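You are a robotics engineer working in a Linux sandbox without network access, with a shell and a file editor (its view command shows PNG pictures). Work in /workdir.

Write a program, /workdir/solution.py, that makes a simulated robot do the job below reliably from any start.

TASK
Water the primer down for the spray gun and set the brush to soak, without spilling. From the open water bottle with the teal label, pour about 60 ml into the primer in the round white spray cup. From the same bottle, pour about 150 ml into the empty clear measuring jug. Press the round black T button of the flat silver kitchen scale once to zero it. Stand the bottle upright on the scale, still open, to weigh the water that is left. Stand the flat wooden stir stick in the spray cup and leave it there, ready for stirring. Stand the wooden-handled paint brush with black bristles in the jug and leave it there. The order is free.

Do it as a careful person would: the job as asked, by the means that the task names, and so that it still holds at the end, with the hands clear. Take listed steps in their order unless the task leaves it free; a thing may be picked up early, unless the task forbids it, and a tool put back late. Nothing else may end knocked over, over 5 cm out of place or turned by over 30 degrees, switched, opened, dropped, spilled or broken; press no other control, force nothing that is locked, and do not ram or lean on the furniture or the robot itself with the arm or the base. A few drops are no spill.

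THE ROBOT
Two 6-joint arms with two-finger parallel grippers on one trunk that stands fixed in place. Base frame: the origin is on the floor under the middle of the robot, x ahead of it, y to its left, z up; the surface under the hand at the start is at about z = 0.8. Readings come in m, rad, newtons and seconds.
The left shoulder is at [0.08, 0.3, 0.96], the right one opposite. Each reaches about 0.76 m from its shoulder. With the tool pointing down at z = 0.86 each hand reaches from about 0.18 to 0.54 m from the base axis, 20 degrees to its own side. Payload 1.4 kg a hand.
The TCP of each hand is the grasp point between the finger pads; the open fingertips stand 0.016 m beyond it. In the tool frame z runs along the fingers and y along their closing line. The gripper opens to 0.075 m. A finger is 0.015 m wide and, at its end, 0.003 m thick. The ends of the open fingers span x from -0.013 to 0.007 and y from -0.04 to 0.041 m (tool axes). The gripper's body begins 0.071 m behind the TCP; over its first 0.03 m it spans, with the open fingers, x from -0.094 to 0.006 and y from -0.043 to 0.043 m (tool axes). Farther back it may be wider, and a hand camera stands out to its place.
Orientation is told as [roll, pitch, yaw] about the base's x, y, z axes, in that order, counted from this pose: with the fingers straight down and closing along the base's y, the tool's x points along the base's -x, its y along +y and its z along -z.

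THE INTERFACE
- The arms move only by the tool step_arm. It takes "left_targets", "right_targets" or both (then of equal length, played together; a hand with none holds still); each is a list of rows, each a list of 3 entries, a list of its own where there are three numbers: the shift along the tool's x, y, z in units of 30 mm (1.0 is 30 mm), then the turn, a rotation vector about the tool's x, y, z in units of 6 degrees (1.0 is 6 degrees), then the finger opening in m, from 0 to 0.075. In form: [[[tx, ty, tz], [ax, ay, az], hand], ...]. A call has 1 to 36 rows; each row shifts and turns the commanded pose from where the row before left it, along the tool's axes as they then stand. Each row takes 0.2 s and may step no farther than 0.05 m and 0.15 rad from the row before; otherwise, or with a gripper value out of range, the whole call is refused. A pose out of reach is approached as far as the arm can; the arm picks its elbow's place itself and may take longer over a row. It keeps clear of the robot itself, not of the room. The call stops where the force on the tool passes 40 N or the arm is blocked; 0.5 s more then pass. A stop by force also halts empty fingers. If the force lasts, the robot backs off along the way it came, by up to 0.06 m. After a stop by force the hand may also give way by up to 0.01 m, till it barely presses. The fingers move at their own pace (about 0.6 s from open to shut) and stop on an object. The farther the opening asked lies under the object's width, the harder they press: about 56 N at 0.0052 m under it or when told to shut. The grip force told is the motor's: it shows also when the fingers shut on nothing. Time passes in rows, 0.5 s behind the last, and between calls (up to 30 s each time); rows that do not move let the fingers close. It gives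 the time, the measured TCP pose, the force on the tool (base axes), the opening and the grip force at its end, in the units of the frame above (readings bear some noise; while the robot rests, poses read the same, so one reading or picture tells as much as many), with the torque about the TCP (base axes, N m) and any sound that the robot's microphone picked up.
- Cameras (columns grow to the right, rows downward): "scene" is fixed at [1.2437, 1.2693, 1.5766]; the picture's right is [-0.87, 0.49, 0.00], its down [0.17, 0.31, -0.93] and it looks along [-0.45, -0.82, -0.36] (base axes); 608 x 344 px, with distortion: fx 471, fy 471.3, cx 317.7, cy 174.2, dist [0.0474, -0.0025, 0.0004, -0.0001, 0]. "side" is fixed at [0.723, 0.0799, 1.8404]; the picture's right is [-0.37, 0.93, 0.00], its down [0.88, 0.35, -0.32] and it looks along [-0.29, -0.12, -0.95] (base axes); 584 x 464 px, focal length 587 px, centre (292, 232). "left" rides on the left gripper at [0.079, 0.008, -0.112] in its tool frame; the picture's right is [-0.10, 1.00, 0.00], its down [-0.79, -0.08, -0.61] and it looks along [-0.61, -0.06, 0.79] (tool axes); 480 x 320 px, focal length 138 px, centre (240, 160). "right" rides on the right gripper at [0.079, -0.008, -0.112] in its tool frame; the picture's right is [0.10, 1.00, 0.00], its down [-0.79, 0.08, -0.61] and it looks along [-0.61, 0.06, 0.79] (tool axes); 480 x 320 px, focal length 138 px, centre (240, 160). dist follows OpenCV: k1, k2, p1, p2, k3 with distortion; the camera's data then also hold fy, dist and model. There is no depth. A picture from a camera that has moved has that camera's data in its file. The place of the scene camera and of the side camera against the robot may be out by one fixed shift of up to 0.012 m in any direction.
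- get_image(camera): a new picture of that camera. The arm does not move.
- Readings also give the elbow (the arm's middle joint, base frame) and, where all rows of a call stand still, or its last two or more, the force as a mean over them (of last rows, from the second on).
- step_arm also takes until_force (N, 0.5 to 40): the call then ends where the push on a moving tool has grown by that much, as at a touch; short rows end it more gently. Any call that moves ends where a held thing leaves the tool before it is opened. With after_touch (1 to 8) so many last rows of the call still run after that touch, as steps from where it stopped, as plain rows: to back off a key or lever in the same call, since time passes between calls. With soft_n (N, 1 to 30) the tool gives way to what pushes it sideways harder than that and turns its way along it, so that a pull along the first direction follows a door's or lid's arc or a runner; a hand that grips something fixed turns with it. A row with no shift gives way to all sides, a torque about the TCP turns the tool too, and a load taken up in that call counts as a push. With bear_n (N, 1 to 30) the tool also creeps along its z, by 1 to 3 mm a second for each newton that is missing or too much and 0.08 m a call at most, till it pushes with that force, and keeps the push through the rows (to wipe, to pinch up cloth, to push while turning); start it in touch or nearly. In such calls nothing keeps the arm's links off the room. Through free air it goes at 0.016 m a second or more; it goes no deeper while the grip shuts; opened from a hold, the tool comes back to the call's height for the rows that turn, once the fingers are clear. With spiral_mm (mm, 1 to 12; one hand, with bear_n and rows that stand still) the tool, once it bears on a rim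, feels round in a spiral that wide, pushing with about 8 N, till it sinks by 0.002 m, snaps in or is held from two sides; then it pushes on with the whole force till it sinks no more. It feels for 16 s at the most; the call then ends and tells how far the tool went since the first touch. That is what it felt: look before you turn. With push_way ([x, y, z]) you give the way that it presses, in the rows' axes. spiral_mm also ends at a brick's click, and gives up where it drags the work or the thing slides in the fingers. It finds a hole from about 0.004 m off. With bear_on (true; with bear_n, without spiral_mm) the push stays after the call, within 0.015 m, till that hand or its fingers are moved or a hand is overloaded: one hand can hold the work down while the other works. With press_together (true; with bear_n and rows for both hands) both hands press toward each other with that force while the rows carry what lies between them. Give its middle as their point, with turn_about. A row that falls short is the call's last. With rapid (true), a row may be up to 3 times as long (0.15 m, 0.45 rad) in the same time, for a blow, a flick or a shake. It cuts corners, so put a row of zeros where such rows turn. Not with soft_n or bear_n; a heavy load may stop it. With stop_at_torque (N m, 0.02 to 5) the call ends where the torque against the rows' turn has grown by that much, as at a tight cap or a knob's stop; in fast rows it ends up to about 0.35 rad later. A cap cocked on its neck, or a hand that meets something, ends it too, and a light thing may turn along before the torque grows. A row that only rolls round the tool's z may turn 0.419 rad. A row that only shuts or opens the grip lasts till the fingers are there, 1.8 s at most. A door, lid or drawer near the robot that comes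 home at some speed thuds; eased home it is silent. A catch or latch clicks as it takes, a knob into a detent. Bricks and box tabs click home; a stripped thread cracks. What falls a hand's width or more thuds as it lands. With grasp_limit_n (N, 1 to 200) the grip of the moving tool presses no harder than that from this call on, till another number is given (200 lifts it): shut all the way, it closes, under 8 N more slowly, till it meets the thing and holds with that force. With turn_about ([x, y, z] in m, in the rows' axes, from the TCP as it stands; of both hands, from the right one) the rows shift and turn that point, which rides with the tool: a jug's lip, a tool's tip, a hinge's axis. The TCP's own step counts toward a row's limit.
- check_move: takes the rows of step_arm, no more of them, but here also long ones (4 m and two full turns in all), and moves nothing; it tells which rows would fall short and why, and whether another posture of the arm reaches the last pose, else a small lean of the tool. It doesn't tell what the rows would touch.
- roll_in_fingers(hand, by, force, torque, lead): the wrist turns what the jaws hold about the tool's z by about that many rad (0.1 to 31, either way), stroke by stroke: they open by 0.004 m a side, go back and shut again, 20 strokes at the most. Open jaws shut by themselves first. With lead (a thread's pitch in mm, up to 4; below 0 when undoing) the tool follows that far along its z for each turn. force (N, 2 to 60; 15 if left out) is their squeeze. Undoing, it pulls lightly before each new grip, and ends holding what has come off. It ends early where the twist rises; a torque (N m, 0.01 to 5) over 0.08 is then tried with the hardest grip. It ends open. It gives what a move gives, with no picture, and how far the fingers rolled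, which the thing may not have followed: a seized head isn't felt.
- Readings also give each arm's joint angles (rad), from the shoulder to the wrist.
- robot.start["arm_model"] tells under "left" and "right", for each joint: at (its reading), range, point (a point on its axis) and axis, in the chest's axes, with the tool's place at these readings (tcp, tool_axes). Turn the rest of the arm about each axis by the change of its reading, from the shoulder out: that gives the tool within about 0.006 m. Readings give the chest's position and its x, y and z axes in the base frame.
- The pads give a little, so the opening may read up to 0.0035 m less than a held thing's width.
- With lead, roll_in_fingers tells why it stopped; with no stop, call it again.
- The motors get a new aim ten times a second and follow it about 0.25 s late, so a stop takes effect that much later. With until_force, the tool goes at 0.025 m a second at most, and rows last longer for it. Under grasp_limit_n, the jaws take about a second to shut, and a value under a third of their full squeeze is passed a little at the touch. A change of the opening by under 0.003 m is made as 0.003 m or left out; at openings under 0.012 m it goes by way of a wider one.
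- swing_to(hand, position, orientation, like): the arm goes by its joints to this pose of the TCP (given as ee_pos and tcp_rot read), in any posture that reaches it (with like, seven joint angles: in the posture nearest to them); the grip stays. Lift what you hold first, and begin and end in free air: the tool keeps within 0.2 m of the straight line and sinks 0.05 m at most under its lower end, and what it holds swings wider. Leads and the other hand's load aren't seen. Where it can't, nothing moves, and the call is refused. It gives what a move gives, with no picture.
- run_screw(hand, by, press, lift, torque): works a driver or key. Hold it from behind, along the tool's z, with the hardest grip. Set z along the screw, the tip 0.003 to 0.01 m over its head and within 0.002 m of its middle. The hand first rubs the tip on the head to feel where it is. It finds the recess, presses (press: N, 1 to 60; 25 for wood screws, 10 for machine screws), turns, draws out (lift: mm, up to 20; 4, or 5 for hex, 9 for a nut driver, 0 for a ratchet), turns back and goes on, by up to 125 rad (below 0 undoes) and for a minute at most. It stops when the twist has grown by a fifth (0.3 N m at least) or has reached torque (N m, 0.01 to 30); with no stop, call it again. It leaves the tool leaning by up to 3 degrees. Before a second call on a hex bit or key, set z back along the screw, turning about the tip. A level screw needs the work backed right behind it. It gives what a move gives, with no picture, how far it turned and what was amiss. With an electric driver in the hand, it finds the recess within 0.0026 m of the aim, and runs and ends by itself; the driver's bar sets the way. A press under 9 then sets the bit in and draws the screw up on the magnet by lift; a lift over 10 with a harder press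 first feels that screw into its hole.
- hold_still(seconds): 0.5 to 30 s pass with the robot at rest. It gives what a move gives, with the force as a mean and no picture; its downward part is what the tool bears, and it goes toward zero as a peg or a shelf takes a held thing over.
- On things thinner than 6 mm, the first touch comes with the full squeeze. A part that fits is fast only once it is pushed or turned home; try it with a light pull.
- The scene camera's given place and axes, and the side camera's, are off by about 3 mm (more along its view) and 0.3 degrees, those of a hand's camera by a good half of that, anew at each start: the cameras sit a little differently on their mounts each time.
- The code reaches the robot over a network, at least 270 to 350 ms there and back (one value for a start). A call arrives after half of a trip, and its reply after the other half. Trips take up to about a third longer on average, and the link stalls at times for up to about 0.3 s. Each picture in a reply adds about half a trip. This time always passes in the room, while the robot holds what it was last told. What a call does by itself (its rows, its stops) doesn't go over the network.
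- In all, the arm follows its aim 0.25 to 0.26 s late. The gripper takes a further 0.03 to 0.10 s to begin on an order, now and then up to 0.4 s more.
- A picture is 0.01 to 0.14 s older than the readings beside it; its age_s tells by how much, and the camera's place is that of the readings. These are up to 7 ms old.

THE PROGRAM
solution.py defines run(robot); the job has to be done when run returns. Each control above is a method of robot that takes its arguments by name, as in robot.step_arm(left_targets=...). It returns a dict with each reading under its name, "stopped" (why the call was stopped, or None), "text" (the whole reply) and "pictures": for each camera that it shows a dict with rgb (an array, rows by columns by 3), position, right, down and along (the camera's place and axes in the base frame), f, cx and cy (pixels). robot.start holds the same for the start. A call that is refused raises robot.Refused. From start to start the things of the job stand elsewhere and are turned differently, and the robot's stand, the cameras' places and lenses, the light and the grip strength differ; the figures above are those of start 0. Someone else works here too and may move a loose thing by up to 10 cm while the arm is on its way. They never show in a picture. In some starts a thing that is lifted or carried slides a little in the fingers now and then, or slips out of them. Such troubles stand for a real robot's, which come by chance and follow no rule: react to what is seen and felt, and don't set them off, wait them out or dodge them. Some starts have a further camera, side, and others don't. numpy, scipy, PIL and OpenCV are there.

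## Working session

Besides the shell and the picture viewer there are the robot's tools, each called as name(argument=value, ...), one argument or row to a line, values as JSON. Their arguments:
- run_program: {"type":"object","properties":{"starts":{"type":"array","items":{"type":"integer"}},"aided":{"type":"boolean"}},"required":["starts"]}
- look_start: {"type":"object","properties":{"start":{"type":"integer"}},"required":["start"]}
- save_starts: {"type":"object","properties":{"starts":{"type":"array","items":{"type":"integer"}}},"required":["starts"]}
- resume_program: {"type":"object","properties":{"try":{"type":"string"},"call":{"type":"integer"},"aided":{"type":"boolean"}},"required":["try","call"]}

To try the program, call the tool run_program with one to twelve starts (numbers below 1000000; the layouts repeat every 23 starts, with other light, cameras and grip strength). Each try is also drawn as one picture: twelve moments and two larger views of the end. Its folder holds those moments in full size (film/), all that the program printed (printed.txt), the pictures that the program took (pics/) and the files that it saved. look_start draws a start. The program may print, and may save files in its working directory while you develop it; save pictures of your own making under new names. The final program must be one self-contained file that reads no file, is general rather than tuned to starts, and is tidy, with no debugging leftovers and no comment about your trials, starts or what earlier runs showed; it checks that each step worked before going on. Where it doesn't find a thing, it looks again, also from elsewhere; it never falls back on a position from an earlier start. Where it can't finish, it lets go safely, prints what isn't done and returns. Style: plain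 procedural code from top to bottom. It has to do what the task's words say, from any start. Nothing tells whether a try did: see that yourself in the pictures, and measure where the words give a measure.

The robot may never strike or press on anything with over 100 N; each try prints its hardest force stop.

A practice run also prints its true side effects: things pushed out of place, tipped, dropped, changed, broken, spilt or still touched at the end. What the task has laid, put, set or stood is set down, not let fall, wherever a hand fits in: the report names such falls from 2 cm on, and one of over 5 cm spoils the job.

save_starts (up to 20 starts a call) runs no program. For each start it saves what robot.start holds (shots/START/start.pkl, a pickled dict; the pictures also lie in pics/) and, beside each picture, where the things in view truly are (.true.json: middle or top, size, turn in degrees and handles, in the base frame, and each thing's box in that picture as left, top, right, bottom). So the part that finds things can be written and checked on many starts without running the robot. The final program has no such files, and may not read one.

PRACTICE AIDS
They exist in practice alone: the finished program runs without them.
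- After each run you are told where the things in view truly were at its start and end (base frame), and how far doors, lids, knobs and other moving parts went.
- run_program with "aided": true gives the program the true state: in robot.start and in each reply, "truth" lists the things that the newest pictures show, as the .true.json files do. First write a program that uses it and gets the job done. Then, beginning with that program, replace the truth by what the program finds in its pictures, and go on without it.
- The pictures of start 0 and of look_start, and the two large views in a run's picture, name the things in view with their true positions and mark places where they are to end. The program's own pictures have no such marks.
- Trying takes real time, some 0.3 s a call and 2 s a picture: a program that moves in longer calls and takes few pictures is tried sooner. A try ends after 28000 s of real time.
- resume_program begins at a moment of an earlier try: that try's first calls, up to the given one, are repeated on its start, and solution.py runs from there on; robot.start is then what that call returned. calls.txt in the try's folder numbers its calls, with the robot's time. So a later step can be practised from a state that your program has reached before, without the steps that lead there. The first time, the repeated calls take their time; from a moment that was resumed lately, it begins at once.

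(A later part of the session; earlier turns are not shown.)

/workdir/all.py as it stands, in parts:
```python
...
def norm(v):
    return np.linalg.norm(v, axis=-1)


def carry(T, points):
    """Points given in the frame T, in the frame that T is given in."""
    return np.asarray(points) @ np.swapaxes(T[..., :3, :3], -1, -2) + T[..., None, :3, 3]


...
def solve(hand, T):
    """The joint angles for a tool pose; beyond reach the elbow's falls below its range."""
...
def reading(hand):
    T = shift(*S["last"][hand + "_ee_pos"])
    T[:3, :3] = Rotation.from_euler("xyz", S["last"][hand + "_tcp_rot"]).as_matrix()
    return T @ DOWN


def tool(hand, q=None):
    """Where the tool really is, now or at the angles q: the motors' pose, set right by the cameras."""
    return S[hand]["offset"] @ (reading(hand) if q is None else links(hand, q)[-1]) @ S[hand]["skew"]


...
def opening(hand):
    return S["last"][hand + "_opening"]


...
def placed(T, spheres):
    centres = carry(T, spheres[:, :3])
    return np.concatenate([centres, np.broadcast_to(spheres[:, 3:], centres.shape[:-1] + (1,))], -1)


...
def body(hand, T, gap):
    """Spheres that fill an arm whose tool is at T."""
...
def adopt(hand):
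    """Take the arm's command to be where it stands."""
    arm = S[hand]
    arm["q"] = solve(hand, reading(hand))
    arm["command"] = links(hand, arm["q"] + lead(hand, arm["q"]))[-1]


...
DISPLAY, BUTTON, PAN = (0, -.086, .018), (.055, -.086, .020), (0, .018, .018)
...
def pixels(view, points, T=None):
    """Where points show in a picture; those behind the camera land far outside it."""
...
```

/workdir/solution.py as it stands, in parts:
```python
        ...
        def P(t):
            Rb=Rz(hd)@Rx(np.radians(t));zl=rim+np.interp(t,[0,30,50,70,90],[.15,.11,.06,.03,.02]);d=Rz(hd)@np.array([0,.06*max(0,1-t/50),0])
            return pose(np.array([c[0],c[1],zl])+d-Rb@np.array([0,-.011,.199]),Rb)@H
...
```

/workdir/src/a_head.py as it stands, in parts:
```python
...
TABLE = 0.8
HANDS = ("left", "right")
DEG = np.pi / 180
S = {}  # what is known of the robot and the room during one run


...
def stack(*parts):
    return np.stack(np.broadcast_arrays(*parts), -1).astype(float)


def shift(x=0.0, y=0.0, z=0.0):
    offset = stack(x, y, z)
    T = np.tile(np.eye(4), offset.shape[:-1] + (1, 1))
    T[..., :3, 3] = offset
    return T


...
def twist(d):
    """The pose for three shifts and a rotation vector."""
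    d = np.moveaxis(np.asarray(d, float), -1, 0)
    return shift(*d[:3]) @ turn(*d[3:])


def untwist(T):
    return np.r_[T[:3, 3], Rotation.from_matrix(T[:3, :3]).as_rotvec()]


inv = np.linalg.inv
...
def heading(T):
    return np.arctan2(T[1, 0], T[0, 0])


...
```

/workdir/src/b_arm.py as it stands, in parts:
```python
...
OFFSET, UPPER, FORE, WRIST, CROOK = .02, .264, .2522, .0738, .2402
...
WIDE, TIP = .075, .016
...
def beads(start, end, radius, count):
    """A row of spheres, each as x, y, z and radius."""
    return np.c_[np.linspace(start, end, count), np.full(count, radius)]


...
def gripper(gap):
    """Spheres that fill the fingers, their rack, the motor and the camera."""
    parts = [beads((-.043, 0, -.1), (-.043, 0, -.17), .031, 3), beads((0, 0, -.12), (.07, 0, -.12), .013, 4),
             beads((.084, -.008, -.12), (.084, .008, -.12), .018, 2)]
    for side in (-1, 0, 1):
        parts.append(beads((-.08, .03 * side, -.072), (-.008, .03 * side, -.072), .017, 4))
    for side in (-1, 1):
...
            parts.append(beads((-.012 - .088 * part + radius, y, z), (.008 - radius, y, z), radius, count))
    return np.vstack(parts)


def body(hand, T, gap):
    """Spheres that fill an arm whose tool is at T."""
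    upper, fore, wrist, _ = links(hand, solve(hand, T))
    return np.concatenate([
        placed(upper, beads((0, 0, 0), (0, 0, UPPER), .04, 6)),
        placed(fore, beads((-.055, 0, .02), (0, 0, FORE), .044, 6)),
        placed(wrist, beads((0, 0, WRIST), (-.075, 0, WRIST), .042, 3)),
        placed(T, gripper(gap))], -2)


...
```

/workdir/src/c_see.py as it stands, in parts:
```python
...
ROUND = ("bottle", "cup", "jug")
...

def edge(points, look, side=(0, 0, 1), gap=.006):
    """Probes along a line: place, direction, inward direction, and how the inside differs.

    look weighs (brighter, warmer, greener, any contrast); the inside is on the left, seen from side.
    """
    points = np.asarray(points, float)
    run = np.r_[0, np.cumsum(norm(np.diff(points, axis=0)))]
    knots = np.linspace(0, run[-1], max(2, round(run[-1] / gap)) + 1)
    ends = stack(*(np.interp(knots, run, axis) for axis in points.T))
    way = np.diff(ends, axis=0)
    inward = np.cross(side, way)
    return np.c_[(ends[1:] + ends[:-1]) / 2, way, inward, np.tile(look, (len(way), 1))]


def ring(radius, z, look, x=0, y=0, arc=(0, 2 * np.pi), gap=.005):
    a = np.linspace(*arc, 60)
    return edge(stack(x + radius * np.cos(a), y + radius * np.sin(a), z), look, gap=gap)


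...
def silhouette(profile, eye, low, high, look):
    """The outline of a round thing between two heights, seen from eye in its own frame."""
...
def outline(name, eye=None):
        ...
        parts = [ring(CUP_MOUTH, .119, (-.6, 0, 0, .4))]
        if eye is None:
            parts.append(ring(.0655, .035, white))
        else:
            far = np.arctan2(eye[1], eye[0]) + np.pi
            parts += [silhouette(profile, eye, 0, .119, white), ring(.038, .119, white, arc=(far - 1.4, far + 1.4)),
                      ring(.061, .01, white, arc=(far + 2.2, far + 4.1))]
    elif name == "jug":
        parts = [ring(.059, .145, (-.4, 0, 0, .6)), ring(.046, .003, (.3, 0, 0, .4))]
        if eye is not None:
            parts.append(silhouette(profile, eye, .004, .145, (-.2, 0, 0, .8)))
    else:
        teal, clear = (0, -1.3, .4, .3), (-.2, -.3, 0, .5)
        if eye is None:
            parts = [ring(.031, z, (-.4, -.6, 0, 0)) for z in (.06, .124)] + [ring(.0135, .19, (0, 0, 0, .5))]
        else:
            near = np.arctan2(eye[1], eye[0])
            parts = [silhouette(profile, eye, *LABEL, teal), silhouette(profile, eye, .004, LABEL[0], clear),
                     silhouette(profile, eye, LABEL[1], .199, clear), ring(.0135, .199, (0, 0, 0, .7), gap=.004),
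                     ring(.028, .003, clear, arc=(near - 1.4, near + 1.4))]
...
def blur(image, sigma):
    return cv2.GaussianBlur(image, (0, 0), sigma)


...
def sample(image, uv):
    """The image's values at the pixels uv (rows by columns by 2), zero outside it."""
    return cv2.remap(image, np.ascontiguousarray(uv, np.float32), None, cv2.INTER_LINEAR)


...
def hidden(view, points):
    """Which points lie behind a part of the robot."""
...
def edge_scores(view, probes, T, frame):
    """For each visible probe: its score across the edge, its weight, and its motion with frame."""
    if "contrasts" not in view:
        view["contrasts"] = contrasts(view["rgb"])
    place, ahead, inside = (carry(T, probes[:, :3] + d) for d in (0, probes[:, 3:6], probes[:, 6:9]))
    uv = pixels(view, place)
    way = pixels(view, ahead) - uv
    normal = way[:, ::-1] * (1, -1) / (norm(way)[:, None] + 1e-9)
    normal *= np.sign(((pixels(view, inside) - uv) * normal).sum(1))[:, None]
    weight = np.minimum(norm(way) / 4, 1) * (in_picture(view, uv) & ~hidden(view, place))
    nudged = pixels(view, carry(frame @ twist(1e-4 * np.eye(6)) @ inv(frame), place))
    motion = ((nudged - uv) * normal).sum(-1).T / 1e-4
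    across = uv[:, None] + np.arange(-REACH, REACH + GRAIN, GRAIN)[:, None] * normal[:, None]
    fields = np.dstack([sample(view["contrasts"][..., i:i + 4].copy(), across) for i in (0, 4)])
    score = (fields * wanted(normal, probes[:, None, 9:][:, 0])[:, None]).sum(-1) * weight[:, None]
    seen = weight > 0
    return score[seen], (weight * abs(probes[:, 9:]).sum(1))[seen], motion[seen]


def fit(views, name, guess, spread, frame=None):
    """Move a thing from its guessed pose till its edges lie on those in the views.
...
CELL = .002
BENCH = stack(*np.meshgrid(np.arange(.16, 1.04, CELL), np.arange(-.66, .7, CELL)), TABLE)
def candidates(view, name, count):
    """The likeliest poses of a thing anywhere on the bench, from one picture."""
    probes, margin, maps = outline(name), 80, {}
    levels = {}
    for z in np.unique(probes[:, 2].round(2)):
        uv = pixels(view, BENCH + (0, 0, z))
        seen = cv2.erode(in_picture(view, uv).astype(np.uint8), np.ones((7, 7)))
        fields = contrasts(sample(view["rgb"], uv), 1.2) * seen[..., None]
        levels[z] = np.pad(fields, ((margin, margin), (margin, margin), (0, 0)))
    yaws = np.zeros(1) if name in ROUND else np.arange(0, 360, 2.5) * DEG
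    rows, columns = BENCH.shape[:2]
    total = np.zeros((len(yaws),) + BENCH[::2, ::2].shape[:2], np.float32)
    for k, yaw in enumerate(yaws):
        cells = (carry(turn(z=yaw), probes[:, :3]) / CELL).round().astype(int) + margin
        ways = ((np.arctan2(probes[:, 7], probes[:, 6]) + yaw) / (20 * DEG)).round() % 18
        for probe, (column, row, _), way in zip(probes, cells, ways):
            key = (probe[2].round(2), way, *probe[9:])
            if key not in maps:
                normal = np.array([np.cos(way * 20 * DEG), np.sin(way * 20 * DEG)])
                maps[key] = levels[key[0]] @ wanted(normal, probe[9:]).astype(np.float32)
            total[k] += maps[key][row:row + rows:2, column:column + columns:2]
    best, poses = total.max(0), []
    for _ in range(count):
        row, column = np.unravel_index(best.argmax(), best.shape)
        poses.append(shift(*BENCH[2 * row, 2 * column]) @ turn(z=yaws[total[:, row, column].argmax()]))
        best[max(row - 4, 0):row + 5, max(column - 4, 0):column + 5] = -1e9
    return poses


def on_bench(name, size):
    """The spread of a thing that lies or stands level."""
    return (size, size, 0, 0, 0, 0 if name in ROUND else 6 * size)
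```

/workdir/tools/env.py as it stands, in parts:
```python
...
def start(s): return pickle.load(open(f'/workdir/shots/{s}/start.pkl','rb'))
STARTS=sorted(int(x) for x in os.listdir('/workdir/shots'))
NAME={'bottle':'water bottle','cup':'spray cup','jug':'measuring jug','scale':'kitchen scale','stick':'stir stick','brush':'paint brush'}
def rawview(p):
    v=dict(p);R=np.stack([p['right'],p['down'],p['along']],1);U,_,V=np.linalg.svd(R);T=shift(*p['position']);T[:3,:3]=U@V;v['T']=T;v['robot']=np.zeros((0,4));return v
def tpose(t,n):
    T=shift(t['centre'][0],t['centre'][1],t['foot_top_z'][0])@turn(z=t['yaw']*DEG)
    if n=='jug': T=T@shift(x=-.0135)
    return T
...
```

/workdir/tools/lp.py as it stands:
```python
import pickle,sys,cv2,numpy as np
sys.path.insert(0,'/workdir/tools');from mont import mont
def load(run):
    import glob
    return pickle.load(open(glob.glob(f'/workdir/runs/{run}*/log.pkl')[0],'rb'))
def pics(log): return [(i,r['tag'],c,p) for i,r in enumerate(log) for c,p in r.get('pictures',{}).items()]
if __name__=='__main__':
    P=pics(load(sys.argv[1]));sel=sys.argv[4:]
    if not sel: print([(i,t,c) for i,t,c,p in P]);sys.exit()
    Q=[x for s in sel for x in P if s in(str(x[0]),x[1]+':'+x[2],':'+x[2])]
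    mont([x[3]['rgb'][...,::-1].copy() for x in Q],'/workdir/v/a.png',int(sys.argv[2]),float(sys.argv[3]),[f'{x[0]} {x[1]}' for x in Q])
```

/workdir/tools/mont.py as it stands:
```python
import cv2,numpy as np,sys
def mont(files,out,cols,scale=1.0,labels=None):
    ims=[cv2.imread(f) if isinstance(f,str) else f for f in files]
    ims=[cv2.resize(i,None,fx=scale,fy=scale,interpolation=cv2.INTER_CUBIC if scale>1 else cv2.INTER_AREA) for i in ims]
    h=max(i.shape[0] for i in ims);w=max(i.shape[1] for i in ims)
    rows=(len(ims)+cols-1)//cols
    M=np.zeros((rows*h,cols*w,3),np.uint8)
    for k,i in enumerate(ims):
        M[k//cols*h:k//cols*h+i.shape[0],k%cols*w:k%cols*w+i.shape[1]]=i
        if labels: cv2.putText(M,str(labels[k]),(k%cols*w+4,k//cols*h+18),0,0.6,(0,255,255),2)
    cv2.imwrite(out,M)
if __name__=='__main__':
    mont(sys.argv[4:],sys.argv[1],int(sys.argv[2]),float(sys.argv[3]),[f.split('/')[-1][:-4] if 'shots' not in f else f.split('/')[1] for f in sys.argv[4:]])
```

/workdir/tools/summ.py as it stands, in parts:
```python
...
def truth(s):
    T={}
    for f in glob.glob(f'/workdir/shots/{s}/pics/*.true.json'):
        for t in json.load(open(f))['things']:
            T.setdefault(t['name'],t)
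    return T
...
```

View /workdir/v/a.png

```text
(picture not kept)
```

```bash
cd /workdir && python - <<'EOF'
import re
s=open('src/b_arm.py').read()
s=s.replace("""    for part, count in ((.04, 3), (.2, 4), (.4, 4), (.62, 4), (.88, 4)):
        radius, z = .003 + .011 * part, TIP - .071 * part
        for y in np.array([-1, 1]) * (gap / 2 + radius):
            parts.append(beads((-.012 - .088 * part + radius, y, z), (.008 - radius, y, z), radius, count))
""","""    for side in (-1, 1):
        corner = side * (gap / 2 + .023)
        parts.append(beads((-.085, corner, -.054), (.006, corner, -.054), .007, 4))
        for part, count in ((.04, 3), (.2, 3), (.4, 4), (.62, 4), (.88, 4)):
            radius = .003 + .011 * part
            y, z = side * (gap / 2 + radius), TIP - .071 * part
            parts.append(beads((-.012 - .088 * part + radius, y, z), (.008 - radius, y, z), radius, count))
""")
s=s.replace("beads((0, 0, WRIST), (-.07, 0, WRIST), .04, 3)","beads((0, 0, WRIST), (-.075, 0, WRIST), .042, 3)").replace("(0, 0, FORE), .04, 6)","(0, 0, FORE), .044, 6)")
open('src/b_arm.py','w').write(s)
EOF
cat > tools/j1.py <<'EOF'
from env import *
ims=[]
for s in (0,1,3,4,5,6,7,9,10,11):
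    d=start(s);t=truth(s)['measuring jug'];T=tpose(t,'jug')
    for c in ('side','scene'):
        v=rawview(d['pictures'][c]);uv=pixels(v,carry(T,np.array([[0.02,0,.07]])))[0]
        k=130/ (v['f']*.12/norm(T[:3,3]-v['T'][:3,3]))
        M=np.array([[k,0,150-k*uv[0]],[0,k,150-k*uv[1]]]);im=cv2.warpAffine(v['rgb'][...,::-1],M,(300,300),flags=cv2.INTER_CUBIC)
        for p in ([.0945,0,.081],[.104,0,.13],[.06,0,.13],[.055,0,.04]):
            x,y=M@np.r_[pixels(v,carry(T,np.array([p])))[0],1];cv2.circle(im,(int(x),int(y)),1,(0,0,255),-1)
        ims.append(im)
mont(ims[0::2]+ims[1::2],'v/a.png',5)
EOF
python tools/j1.py
```

```text
(no output)
```

View /workdir/v/a.png

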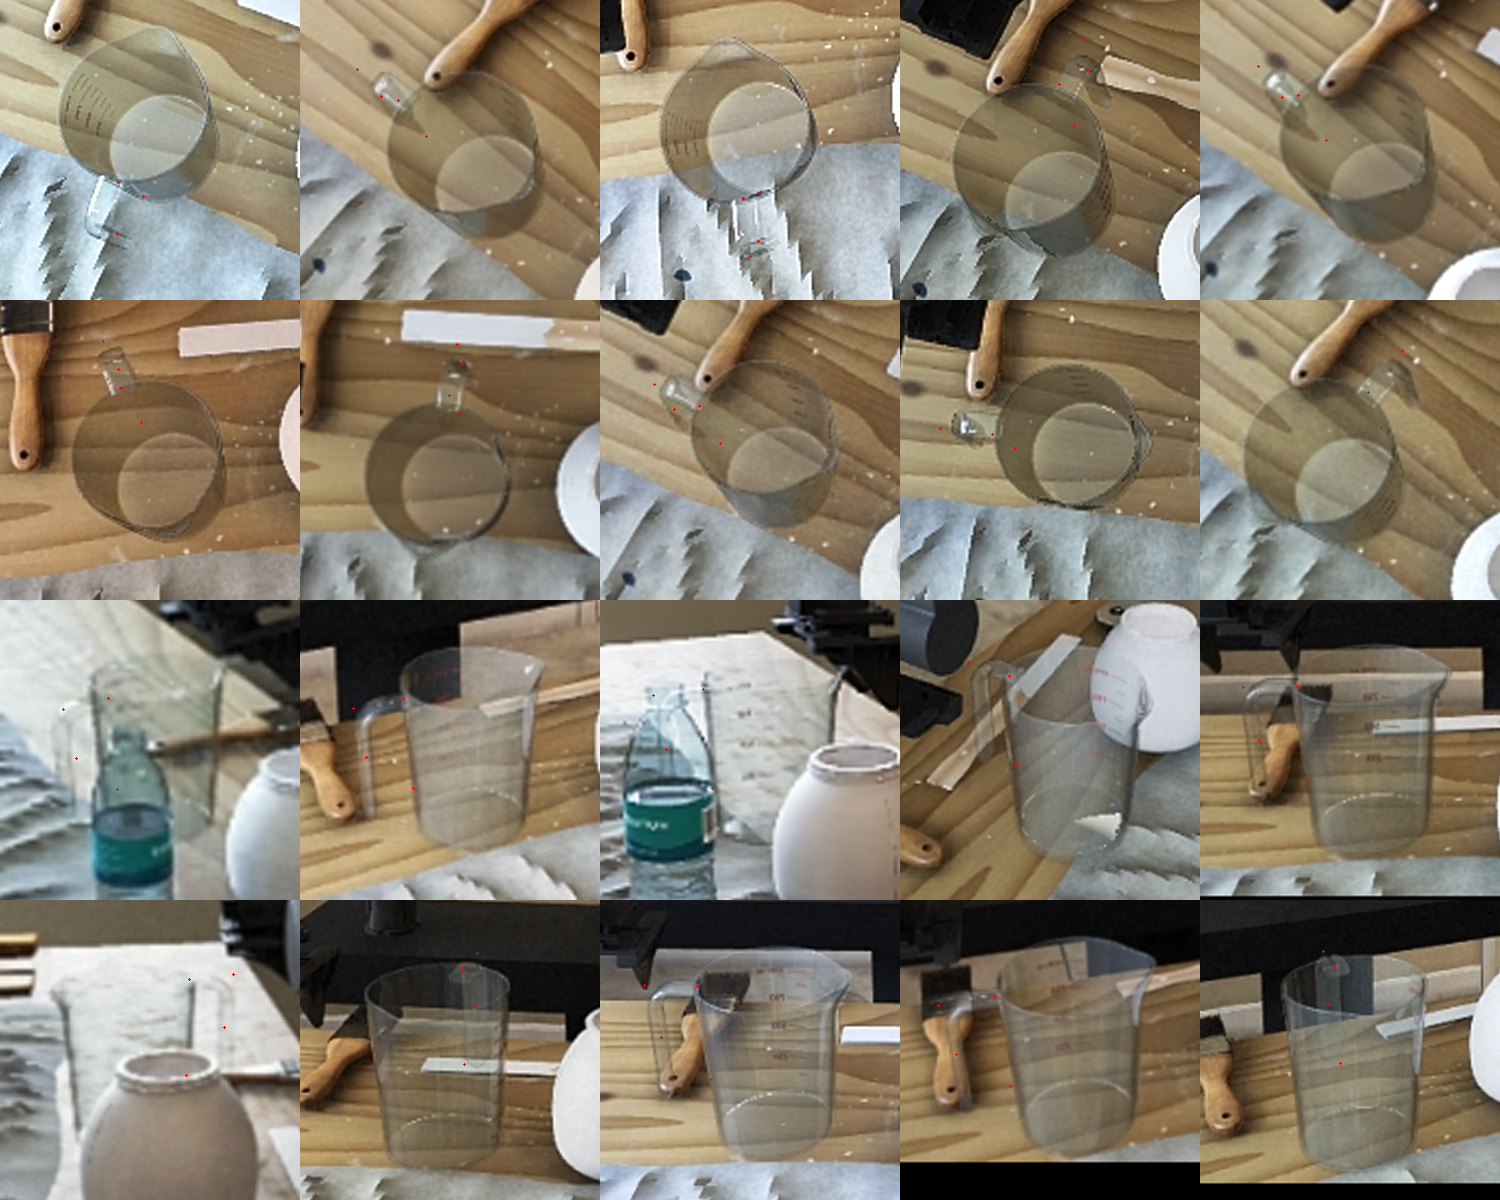

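```bash
cd /workdir && python - <<'EOF'
s=open('src/c_see.py').read()
s=s.replace("""        parts = [ring(.059, .145, (-.4, 0, 0, .6)), ring(.046, .003, (.3, 0, 0, .4))]
        if eye is not None:
            parts.append(silhouette(profile, eye, .004, .145, (-.2, 0, 0, .8)))
""","""        rim, clear = (-.4, 0, 0, .6), (0, 0, 0, 1)
        parts = [ring(.059, .145, rim, arc=(-2.6, 2.6)), ring(.046, .003, (.3, 0, 0, .4)),
                 edge([(-.05, .031, .145), (-.07, 0, .145), (-.05, -.031, .145)], rim),
                 edge([(.06, -.01, .13), (.095, -.01, .128), (.095, .01, .128), (.06, .01, .13)], clear, gap=.004)]
        if eye is not None:
            parts.append(silhouette(profile, eye, .004, .145, (-.2, 0, 0, .8)))
            parts += [edge([(x, 0, .035), (x, 0, .115)], (0, 0, 0, .5), eye * (1, 1, 0)) for x in (.086, .098)]
""")
s=s.replace("""    yaws = np.zeros(1) if name in ROUND else np.arange(0, 360, 2.5) * DEG
""","""    yaws = np.arange(0, 360, {"bottle": 360, "cup": 360, "jug": 6}.get(name, 2.5)) * DEG
""")
s=s.replace("""    return (size, size, 0, 0, 0, 0 if name in ROUND else 6 * size)
""","""    return (size, size, 0, 0, 0, size * {"bottle": 0, "cup": 0, "jug": 15}.get(name, 6))
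""")
s=s.replace("""    inward = np.cross(side, way)
""","""    inward = np.cross(side / norm(side), way)
""").replace("def edge(points, look, side=(0, 0, 1), gap=.006):","def edge(points, look, side=UP, gap=.006):")
s=s.replace("probes[:, None, 9:][:, 0]","probes[:, 9:]")
open('src/c_see.py','w').write(s)
s=open('src/a_head.py').read()
s=s.replace("DEG = np.pi / 180\n","DEG = np.pi / 180\nUP = np.array([0, 0, 1.0])\n")
open('src/a_head.py','w').write(s)
EOF
cat > src/d_reg.py <<'EOF'


# ---------------------------------------------------------------- setting the cameras right

def view_of(camera, picture):
    """A picture with its camera's corrected pose and the robot as it stands."""
    T = shift(*picture["position"])
    T[:3, :3] = Rotation.from_matrix(stack(picture["right"], picture["down"], picture["along"])).as_matrix()
    correction = tool(camera) @ inv(reading(camera)) if camera in HANDS else S["fixed"][camera]
    robot = np.vstack([body(hand, tool(hand), opening(hand)) for hand in HANDS])
    return {**picture, "T": correction @ T, "robot": robot}


def look(camera):
    return view_of(camera, S["robot"].get_image(camera=camera)["pictures"][camera])


def flatten(view, T):
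    """The bench's brightness as a camera at T shows it, and where that is of use."""
    grey = view["rgb"].astype(np.float32).mean(2)
    if "plain" not in view:
        rows, columns = np.mgrid[2:len(grey):4, 2:len(grey.T):4]
        far = 3 * stack((columns - view["cx"]) / view["f"], (rows - view["cy"]) / view["f"], 1)
        free = ~hidden(view, carry(view["T"], far.reshape(-1, 3))).reshape(rows.shape)
        free = cv2.erode(cv2.resize(free.astype(np.uint8), grey.shape[::-1]), np.ones((9, 9)))
        lit = (grey > np.median(grey) / 3) & (grey < 252)
        view["plain"] = cv2.erode(free * lit, np.ones((3, 3)), borderValue=0)
    uv, depth = pixels(view, BENCH, T), (BENCH - T[:3, 3]) @ T[:3, 2]
    sharp = depth ** 2 < .008 * view["f"] * (T[2, 3] - TABLE)
    return sample(blur(np.log(grey + 8), .5), uv), (sample(view["plain"], uv) * sharp).astype(np.float32)


def pattern(brightness, use, sigma):
    """The bench's grain at one scale, evened out for contrast."""
    def mean(image, width):
        return blur(image * use, width) / (blur(use, width) + 1e-4)
    band = mean(brightness, sigma) - mean(brightness, 3 * sigma)
    return np.clip(band / np.sqrt(mean(band ** 2, 5 * sigma) + .006 ** 2), -1.6, 1.6) * use


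def register(view, pivot, reach, swing):
    """The correction that lays a picture's bench on the reference picture's, and how well it does.

    The camera may be shifted by about reach and turned about pivot by about swing.
    """
    rng, spread = np.random.default_rng(0), np.repeat([reach, swing], 3)
    best, match = np.zeros(6), 0.0

    def correction(d):
        return shift(*pivot) @ twist(d * spread) @ shift(*-pivot)

    for sigma in (3, 2, 1.2):
        T = correction(best) @ view["T"]
        brightness, use = flatten(view, T)
        shared = np.flatnonzero(use * S["bench"][1])
        if len(shared) < 1500:
            return np.eye(4), 0.0
        odds = 1 / norm(BENCH.reshape(-1, 3)[shared] - T[:3, 3])
        chosen = rng.choice(shared, min(len(shared) // 2, 8000), replace=False, p=odds / odds.sum())
        points, seen = BENCH.reshape(-1, 3)[chosen], pattern(brightness, use, sigma)
        known = pattern(*S["bench"], sigma).ravel()[chosen]

        def shown(d, count=None):
            rays = carry(T @ inv(correction(d) @ view["T"]), points[:count]) - T[:3, 3]
            spots = T[:2, 3] + rays[..., :2] * (TABLE - T[2, 3]) / np.minimum(rays[..., 2:], -1e-3)
            return sample(seen, (spots - BENCH[0, 0, :2]) / CELL)

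        starts, results = best[None], []
        if sigma == 3:
            starts = rng.normal(0, .7, (3000, 6))
            starts = starts[np.argsort(shown(starts, 700) @ -known[:700])[:6]]
        nudge = np.diag(np.repeat([.0005, .002], 3) / spread)
        for d in starts:
            for _ in range(10):
                values = shown(d + np.vstack([np.zeros(6), nudge, -nudge]))
                miss, slope = values[0] - known, (values[1:7] - values[7:]) / (2 * nudge.diagonal()[:, None])
                weighted = slope * (values[0] != 0) / (1 + (miss / .7) ** 2) ** 2 * .12 / sigma ** 2
                d = d - np.linalg.solve(weighted @ slope.T + np.eye(6), 1.5 * weighted @ miss + d)
            results.append((values[0] @ known / (norm(values[0]) * norm(known) + 1e-9), d))
        match, best = max(results, key=lambda result: result[0])
    return correction(best), match


def calibrate(hand, view, read):
    """Learn from a hand's picture of the bench how the tool lies against its reading, read."""
    arm = S[hand]
    T = arm["offset"] @ read @ arm["skew"]
    correction, match = register(view, T[:3, 3], .008, .025 if arm["sure"] else .07)
    if match > .25:
        T, view["T"] = correction @ T, correction @ view["T"]
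        view["robot"] = placed(correction, view["robot"])
        arm["offset"], arm["sure"] = shift(*T[:3, 3] - read[:3, 3]), True
        arm["skew"] = inv(arm["offset"] @ read) @ T
    return match > .25
EOF
cat >> tools/env.py <<'EOF'
def setup(d,side=True):
    S.clear();S.update(last=d,fixed={c:np.eye(4) for c in (('side','scene') if side else ('scene',))},things={},scores={})
    for h in HANDS:
        S[h]=dict(offset=np.eye(4),skew=np.eye(4),grip=np.eye(4),sure=False,way=np.zeros(6),load=0.,gap=.075,holds=None);adopt(h)
EOF
cat > tools/p2.py <<'EOF'
from env import *
for s in STARTS[int(sys.argv[1]):int(sys.argv[2])]:
    d=start(s);T=truth(s);setup(d);t0=time.time();o=f'{s:3d}'
    ref=view_of('side',d['pictures']['side']);S['bench']=flatten(ref,ref['T'])
    for h in HANDS:
        v=view_of(h,d['pictures'][h]);D,m=register(v,tool(h)[:3,3],.008,.07);calibrate(h,v,reading(h))
        o+=f" {h[0]} {m:.2f} {(S[h]['offset'][:3,3]*1e3).round().astype(int)} {(untwist(S[h]['skew'])[3:]/DEG).round(1)}"
    v=view_of('scene',d['pictures']['scene']);D,m=register(v,v['T'][:3,3],.008,.006);S['fixed']['scene']=D
    o+=f" scene {m:.2f} {((carry(D,np.array([[.55,0,.85]]))[0]-[.55,0,.85])*1e3).round().astype(int)} {time.time()-t0:.1f}s"
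    V=[view_of(c,d['pictures'][c]) for c in ('side','scene')];print(o);o='     '
    for n in NAME:
        F=[fit(V,n,c,on_bench(n,.005)) for c in candidates(V[0],n,3)];k=int(np.argmax([f[1] for f in F]));P,q,w=F[k];tp=tpose(T[NAME[n]],n)
        e=(P[:2,3]-tp[:2,3])*1e3;a=(heading(P)-heading(tp)+np.pi)%(2*np.pi)-np.pi
        sec=max([f[1] for f in F if norm(f[0][:2,3]-P[:2,3])>.02]+[0])
        o+=f' |{n[:3]}{k} {e[0]:3.0f} {e[1]:3.0f} '+('' if n in ('bottle','cup') else f'{a/DEG:.0f}d ')+f'{q:.2f}/{sec:.2f} w{w:.0f}'
    print(o,round(time.time()-t0))
EOF
export OMP_NUM_THREADS=1; (python tools/p2.py 0 12 > v/o1.txt &  python tools/p2.py 12 23 > v/o2.txt; wait); cat v/o1.txt v/o2.txt
```

```text
  0 l 0.35 [  9 -10  -6] [-0.1 -0.1 -1.9] r 0.44 [ 2 -2  0] [ 1.   3.  -4.3] scene 0.44 [-7 -1  3] 2.8s
      |bot0   4  -6 0.55/0.27 w213 |cup0   6  -6 0.63/0.13 w126 |jug0   2  -5 -2d 0.37/0.23 w211 |sca0   6  -7 0d 0.78/0.34 w112 |sti0   7  -7 0d 0.83/0.00 w140 |bru0  56 592 -3d 0.31/0.13 w75 9
  1 l 0.40 [0 1 1] [-0.7 -1.1  2. ] r 0.50 [ 2  7 -1] [-0.3  0.5  1.7] scene 0.43 [-3  6  6] 3.0s
      |bot0  -5   2 0.50/0.19 w216 |cup0  -2   3 0.53/0.13 w127 |jug0  -3   7 -0d 0.39/0.11 w226 |sca0  -1   2 -0d 0.75/0.31 w84 |sti0  -0   4 -0d 0.86/0.60 w132 |bru0  -3   7 -0d 0.59/0.29 w109 10
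  2 l 0.49 [0 0 2] [-0.2  0.7 -2.4] r 0.57 [-2  2  0] [1.7 2.9 1.2] scene 0.51 [-7  4 10] 3.0s
      |bot0  -2   7 0.43/0.08 w183 |cup0  -1   3 0.61/0.31 w140 |jug0  -5   1 -1d 0.29/0.20 w216 |sca0  -0   5 0d 0.77/0.25 w92 |sti0  -2   3 -0d 0.80/0.54 w147 |bru0  -4   5 2d 0.60/0.12 w109 9
  3 l 0.43 [ 9  0 -3] [-1.5 -2.7 -0.3] r 0.56 [ 5  0 -2] [ 1.3 -2.8 -1.5] scene 0.29 [-1 -3  3] 3.1s
      |bot0   5   0 0.47/0.18 w208 |cup0   6  -0 0.52/0.28 w126 |jug0   4   1 -105d 0.29/0.13 w226 |sca0   8  -2 -1d 0.60/0.32 w117 |sti0   7  -0 -0d 0.83/0.00 w140 |bru0   7   5 1d 0.56/0.19 w96 9
  4 l 0.48 [ 5  6 -3] [-2.4  0.7  1. ] r 0.50 [5 2 0] [-0.6  0.2 -3.2] scene 0.34 [ 8 -6  3] 3.0s
      |bot0   3   7 0.52/0.18 w225 |cup0   4   8 0.53/0.28 w150 |jug0   4   9 2d 0.31/0.11 w256 |sca0   4   7 -0d 0.74/0.19 w95 |sti0   5   8 -0d 0.96/0.68 w153 |bru0   5   8 -2d 0.52/0.41 w98 9
  5 l 0.38 [ 1 -2 -3] [0.3 1.  0.1] r 0.50 [-1  3  2] [-0.8  1.5  4.6] scene 0.44 [-7  5 -1] 2.8s
      |bot0  -0  -2 0.53/0.21 w211 |cup0  -0  -1 0.56/0.14 w161 |jug0  -1   2 1d 0.40/0.09 w245 |sca0   2  -3 -0d 0.87/0.25 w116 |sti0   2  -1 -0d 0.84/0.57 w157 |bru0  -1   6 2d 0.54/0.28 w105 9
  6 l 0.28 [-2  2 -4] [-0.5 -0.6  1.4] r 0.27 [ -2  -3 -11] [-3.3  1.4  1. ] scene 0.24 [-3  0  1] 2.6s
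      |bot0  -5  -2 0.43/0.20 w222 |cup0  -1  -2 0.43/0.14 w151 |jug0   1   2 2d 0.33/0.09 w229 |sca0  -0  -2 -0d 0.49/0.24 w131 |sti1  -1  -1 0d 0.86/0.00 w145 |bru0   0   2 -0d 0.57/0.29 w116 8
  7 l 0.49 [ 5 -2 -2] [0.  1.1 4.2] r 0.48 [7 0 0] [-0.2  0.7  1.7] scene 0.36 [-1 -1  4] 2.7s
      |bot0   8  -0 0.64/0.10 w196 |cup0   7  -1 0.54/0.11 w136 |jug0   9   2 66d 0.37/0.17 w250 |sca0   8  -2 -1d 0.78/0.17 w112 |sti0   7   0 -0d 0.77/0.57 w162 |bru0   7   2 1d 0.52/0.27 w107 8
  8 l 0.46 [-10   2  -3] [0.8 0.2 0.3] r 0.50 [-3 10 -1] [ 1.2 -0.2 -1.2] scene 0.36 [-6  5  1] 2.6s
      |bot0  -9   5 0.46/0.02 w196 |cup0  -8   6 0.48/0.08 w112 |jug0  -9   8 -79d 0.34/0.26 w202 |sca0  -7   4 -0d 0.68/0.32 w108 |sti0  -7   6 1d 0.65/0.00 w137 |bru2 -18 217 90d 0.29/0.27 w106 8
  9 l 0.50 [-5 -7 -1] [-1.2 -0.5  1.1] r 0.51 [-5 -1  1] [ 2.5 -0.1 -2.5] scene 0.51 [-8 -2  3] 2.7s
      |bot0  -7  -6 0.48/0.13 w150 |cup0  -6  -5 0.54/0.24 w158 |jug0  -6  -3 0d 0.38/0.16 w241 |sca1   2 -177 -0d 0.33/0.29 w126 |sti0  -5  -5 0d 0.78/0.00 w156 |bru0  -6  -0 2d 0.61/0.32 w113 8
 10 l 0.45 [-4 -3 -3] [-1.7 -0.1 -2.3] r 0.52 [-3  4  1] [-1.   4.   4.7] scene 0.47 [-9  1  1] 2.6s
      |bot0  -7  -1 0.43/0.15 w156 |cup0  -5  -2 0.64/0.30 w135 |jug0  -7   2 -0d 0.46/0.17 w263 |sca0  -4  -4 -1d 0.79/0.24 w116 |sti0  -5  -1 0d 0.78/0.53 w158 |bru0  -7   1 -0d 0.63/0.25 w104 8
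 11 l 0.43 [ 6 -1  0] [ 1.   0.5 -0.6] r 0.45 [6 3 0] [-0.7  1.7  1.5] scene 0.33 [ 1 -1  2] 2.6s
      |bot0   1  -1 0.54/0.08 w241 |cup0   2  -1 0.51/0.16 w135 |jug0   0   0 92d 0.33/0.15 w255 |sca1 -26 -171 0d 0.24/0.21 w123 |sti0   3  -1 -0d 0.71/0.48 w139 |bru0   1   2 0d 0.53/0.28 w116 8
 12 l 0.49 [-2 -4  0] [ 0.  -2.8 -1.7] r 0.59 [3 4 2] [-3.2  2.3 -1.8] scene 0.48 [ 3 -2  8] 2.9s
      |bot0  -3   2 0.59/0.17 w240 |cup0   0   2 0.64/0.30 w150 |jug0  -1   3 91d 0.31/0.16 w257 |sca0   1   0 -0d 0.68/0.32 w94 |sti0   0   1 -0d 0.72/0.60 w161 |bru0  -3   4 -0d 0.56/0.33 w114 9
 13 l 0.34 [-3  1 -2] [-0.2 -3.7 -1.5] r 0.49 [-4  5 -1] [-2.   2.2 -0.5] scene 0.30 [-1  4  0] 2.9s
      |bot0  -6   4 0.56/0.17 w240 |cup0  -5   2 0.56/0.22 w133 |jug0  -4   4 1d 0.34/0.15 w200 |sca0  -4   1 -1d 0.64/0.31 w126 |sti0  -4   2 -1d 0.81/0.57 w136 |bru0  -5   7 2d 0.51/0.33 w85 9
 14 l 0.40 [ 2  1 -1] [-2.6  2.9  4. ] r 0.47 [ 3  2 -2] [ 1.4  2.2 -0.5] scene 0.39 [ 4 -4 -5] 2.9s
      |bot0   3   6 0.60/0.13 w203 |cup0   3   2 0.52/0.20 w119 |jug0   2   5 -12d 0.33/0.14 w229 |sca0   6   7 -0d 0.64/0.28 w112 |sti0   3   2 -0d 0.78/0.00 w143 |bru0   3   6 2d 0.50/0.41 w87 9
 15 l 0.49 [ 9  5 -1] [-0.1  1.8  0.4] r 0.57 [11 11  0] [ 0.4  3.9 -1.1] scene 0.48 [4 2 2] 3.0s
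      |bot0   7   5 0.53/0.11 w192 |cup0   6   7 0.53/0.14 w142 |jug0   5   9 -69d 0.37/0.17 w255 |sca0 -37 -182 -92d 0.24/0.17 w124 |sti2   8   7 0d 0.88/0.75 w160 |bru0   5  10 -0d 0.61/0.31 w115 9
 16 l 0.47 [2 5 1] [-0.5  2.3  0.7] r 0.61 [7 2 1] [ 0.7 -1.5 -1.1] scene 0.46 [ 5  6 -1] 2.9s
      |bot0   2   4 0.59/0.10 w239 |cup0   2   5 0.54/0.27 w147 |jug0   1   3 1d 0.37/0.10 w236 |sca0   4   5 -0d 0.78/0.21 w92 |sti0   2   5 0d 0.85/0.76 w147 |bru0  -1   5 -1d 0.58/0.31 w102 9
 17 l 0.30 [ 8 -4 -4] [-0.3 -2.6 -2.1] r 0.54 [6 1 1] [-3.5  2.8  1.4] scene 0.45 [-1 -5  5] 2.6s
      |bot0   3  -3 0.50/0.12 w245 |cup0   6  -5 0.47/0.30 w141 |jug0   5  -2 -67d 0.34/0.05 w244 |sca0   7  -7 -0d 0.61/0.29 w111 |sti1   7  -6 -0d 0.88/0.63 w164 |bru1   8   0 2d 0.52/0.42 w75 8
 18 l 0.35 [ 5  0 -1] [ 1.   1.3 -2.7] r 0.54 [5 6 1] [-0.3  0.8  2.9] scene 0.26 [-4 -4  5] 2.6s
      |bot0   2   4 0.44/0.13 w248 |cup0   5   4 0.60/0.19 w141 |jug0   4   8 1d 0.30/0.18 w212 |sca0 -249 -115 176d 0.31/0.26 w92 |sti0   7   8 0d 0.83/0.58 w119 |bru0   5  11 2d 0.46/0.37 w105 8
 19 l 0.42 [ 4 -9 -3] [0.1 0.7 0.6] r 0.48 [ 3 -6 -1] [ 0.2 -0.  -1.7] scene 0.39 [-5 -5  7] 2.6s
      |bot0   1 -11 0.54/0.10 w230 |cup0   3 -11 0.46/0.09 w141 |jug0   3  -8 5d 0.44/0.16 w251 |sca0   4 -12 -0d 0.83/0.36 w113 |sti0   4 -10 0d 0.75/0.00 w161 |bru0   3  -7 2d 0.53/0.30 w95 8
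 20 l 0.40 [ 2 -3 -3] [ 1.4 -2.4  2. ] r 0.52 [-1  0 -1] [ 2.6 -0.5  0.1] scene 0.46 [-5 -4  7] 2.7s
      |bot0  -2  -4 0.52/0.09 w245 |cup0  -1  -4 0.45/0.18 w155 |jug0  -3  -4 0d 0.32/0.08 w247 |sca0   0  -4 -0d 0.87/0.37 w125 |sti0  -1  -2 0d 0.84/0.48 w164 |bru0  -5  -0 -0d 0.57/0.30 w102 8
 21 l 0.50 [0 5 3] [0.9 0.4 3.6] r 0.56 [2 7 0] [ 0.2 -4.3 -2.6] scene 0.49 [-4  2  4] 2.7s
      |bot0  -2   5 0.49/0.16 w194 |cup0  -2   8 0.61/0.32 w153 |jug0  -3  10 -0d 0.37/0.06 w239 |sca2   0   7 -0d 0.84/0.30 w86 |sti0  -1   8 0d 0.95/0.72 w148 |bru0  -5   9 -1d 0.60/0.33 w110 8
 22 l 0.23 [0 0 0] [0. 0. 0.] r 0.43 [ 9  8 -1] [0.6 4.1 2.1] scene 0.46 [5 1 4] 2.7s
      |bot0   6   3 0.58/0.08 w223 |cup0   8   3 0.55/0.07 w136 |jug0   6   6 -78d 0.38/0.15 w249 |sca0   8   2 -0d 0.80/0.36 w128 |sti1   8   5 0d 0.79/0.00 w160 |bru1 120 695 90d 0.34/0.34 w150 8
```

```bash
cd /workdir && cat tools/t6.py; python tools/lp.py 007; python tools/lp.py 006
```

```text
import sys;sys.path[:0]=['/workdir/dev','/workdir/tools']
from reg import *;from mont import mont;from lp import *;from summ import truth
from PIL import Image,ImageDraw,ImageFont
import PIL;print(PIL.__version__)
def loc(p,T,c,yaw,z,u0,u1,v0,v1,res,grid=.01):
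    U,V=np.meshgrid(np.arange(u0,u1,res),np.arange(v1,v0,-res));X=np.stack([U,V,0*U],-1)@Rz(yaw).T+[c[0],c[1],z]
    im=cv2.remap(p['rgb'],project(p,X,T).astype(np.float32),None,cv2.INTER_CUBIC)[...,::-1].copy()
    for u in np.arange(-.2,.2,grid):
        x=int(round((u-u0)/res));cv2.line(im,(x,0),(x,12 if round(u/grid)%5==0 else 5),(0,0,255) if abs(u)<1e-6 else (0,255,0))
        y=int(round((v1-u)/res));cv2.line(im,(0,y),(12 if round(u/grid)%5==0 else 5,y),(0,0,255) if abs(u)<1e-6 else (0,255,0))
    return im
if __name__=='__main__':
    log=load('009');p=log[0]['pictures']['side'];ref=flat(p,camT(p),False);o=[]
    p=log[25]['pictures']['left'];T,q,_=locate(p,ref,read_pose(log[25]['read'],'left')[:3,3])
    a=loc(p,T,[.54,.28],-np.pi/2,.818,-.1,.1,-.125,-.04,.00028)
    im=Image.new('RGB',(700,a.shape[0]),(150,200,170));ImageDraw.Draw(im).text((20,50),'346 g 0125789',font=ImageFont.load_default(80),fill=0)
    o.append(np.hstack([a,np.array(im)]))
    d=start(5);p=d['pictures']['side'];ref=flat(p,camT(p),False);p=d['pictures']['right'];T,q,_=locate(p,ref,np.array(d['right_ee_pos']));t=truth(5)['paint brush']
    o.append(loc(p,T,t['centre'],np.radians(t['yaw']),.811,-.175,.175,-.04,.04,.00025))
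    for s,c in((4,'side'),(10,'left')):
        d=start(s);p=d['pictures']['side'];ref=flat(p,camT(p),False);p=d['pictures'][c];T=camT(p) if c=='side' else locate(p,ref,np.array(d[c+'_ee_pos']))[0];t=truth(s)['stir stick']
        o.append(loc(p,T,t['centre'],np.radians(t['yaw']),.803,-.175,.175,-.03,.03,.00025))
    cv2.imwrite('v/a.png',np.vstack([i[:,:1400] for i in o]))
[(0, 'start', 'scene'), (0, 'start', 'right'), (0, 'start', 'left'), (0, 'start', 'side'), (4, 'pre', 'left'), (6, 'at', 'left'), (7, 'at', 'side'), (8, 'at', 'scene'), (10, 'shut', 'left'), (11, 'shut', 'side'), (13, 'lift', 'left'), (14, 'lift', 'side'), (15, 'lift', 'scene'), (17, 'over', 'left'), (18, 'over', 'side'), (19, 'over', 'scene'), (21, 'down', 'left'), (22, 'down', 'side'), (24, 'open', 'left'), (25, 'open', 'side'), (26, 'open', 'scene'), (29, 'w0', 'left'), (30, 'w0', 'side'), (31, 'w0', 'scene'), (35, 'shut', 'left'), (36, 'shut', 'side')]Traceback (most recent call last):
  File "/workdir/tools/lp.py", line 8, in <module>
    P=pics(load(sys.argv[1]));sel=sys.argv[4:]
           ~~~~^^^^^^^^^^^^^
  File "/workdir/tools/lp.py", line 5, in load
    return pickle.load(open(glob.glob(f'/workdir/runs/{run}*/log.pkl')[0],'rb'))
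                            ~~~~~~~~~~~~~~~~~~~~~~~~~~~~~~~~~~~~~~~~~~^^^
IndexError: list index out of range
```

```bash
cd /workdir && cat > tools/r1.py <<'EOF'
from env import *
from scipy.optimize import minimize
from PIL import Image,ImageDraw,ImageFont
ims=[];data=[]
for run,idx,s,txt in (('009',25,11,'346 g'),('009',77,11,'346 g'),('009',124,11,'286 g'),('007',29,3,'346 g'),('009',65,11,'0 g')):
    log=load(run);setup(log[0]);ref=view_of('side',log[0]['pictures']['side']);S['bench']=flatten(ref,ref['T'])
    calibrate('left',view_of('left',log[0]['pictures']['left']),reading('left'))
    r=log[idx];S['last']=r['read'];c=list(r['pictures'])[0];v=view_of(c,r['pictures'][c])
    if c=='left': print(calibrate('left',v,reading('left')))
    P,q,w=fit([v],'scale',tpose(truth(s)['kitchen scale'],'scale'),(.005,.005,.002,.01,.01,.03));print(q,w)
    X,Y=np.meshgrid(np.arange(-.04,.04,.00025),np.arange(.018,-.018,-.00025))
    im=sample(v['rgb'],pixels(v,carry(P,stack(X,Y,0)+DISPLAY)));data.append((im.astype(np.float32).mean(2),txt));ims.append(im[...,::-1].copy())
def render(txt,size,stroke,sx,sig):
    im=Image.new('L',(640,288));ImageDraw.Draw(im).text((320,144),txt,fill=255,font=ImageFont.load_default(size),anchor='mm',stroke_width=stroke)
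    a=cv2.resize(np.array(im,np.float32),None,fx=.5*sx,fy=.5,interpolation=cv2.INTER_AREA);w=a.shape[1]//2
    return -blur(a,sig)[32:-32,w-100:w+100]
for g,txt in data:
    best=max((cv2.matchTemplate(g,render(txt,size,st,sx,sig),cv2.TM_CCOEFF_NORMED).max(),size,st,sx,sig) for size in (120,126,132,138,144,150) for st in (0,2,4,6) for sx in (.9,.95,1,1.05,1.1) for sig in (2,3,4))
    t=render(txt,*best[1:]);print(best,cv2.minMaxLoc(cv2.matchTemplate(g,t,cv2.TM_CCOEFF_NORMED))[3]);ims.append(np.dstack([(t+255).astype(np.uint8)]*3))
mont(ims,'v/a.png',5)
EOF
python tools/r1.py
```

```text
True
0.8165048530030009 71.20448880260793
True
0.8256850161562408 70.94852313303156
True
0.7971854576293268 71.19396828432768
True
0.7812059812283102 68.71168231334194
0.7124510061867317 60.05784383301658
(np.float32(0.855543), 150, 0, 1.1, 4) (57, 16)
(np.float32(0.8206782), 150, 0, 1.1, 4) (57, 17)
(np.float32(0.8402432), 150, 0, 1.1, 4) (59, 17)
(np.float32(0.89511937), 144, 2, 1.1, 4) (56, 19)
(np.float32(0.8196951), 150, 6, 1.1, 4) (63, 22)
```

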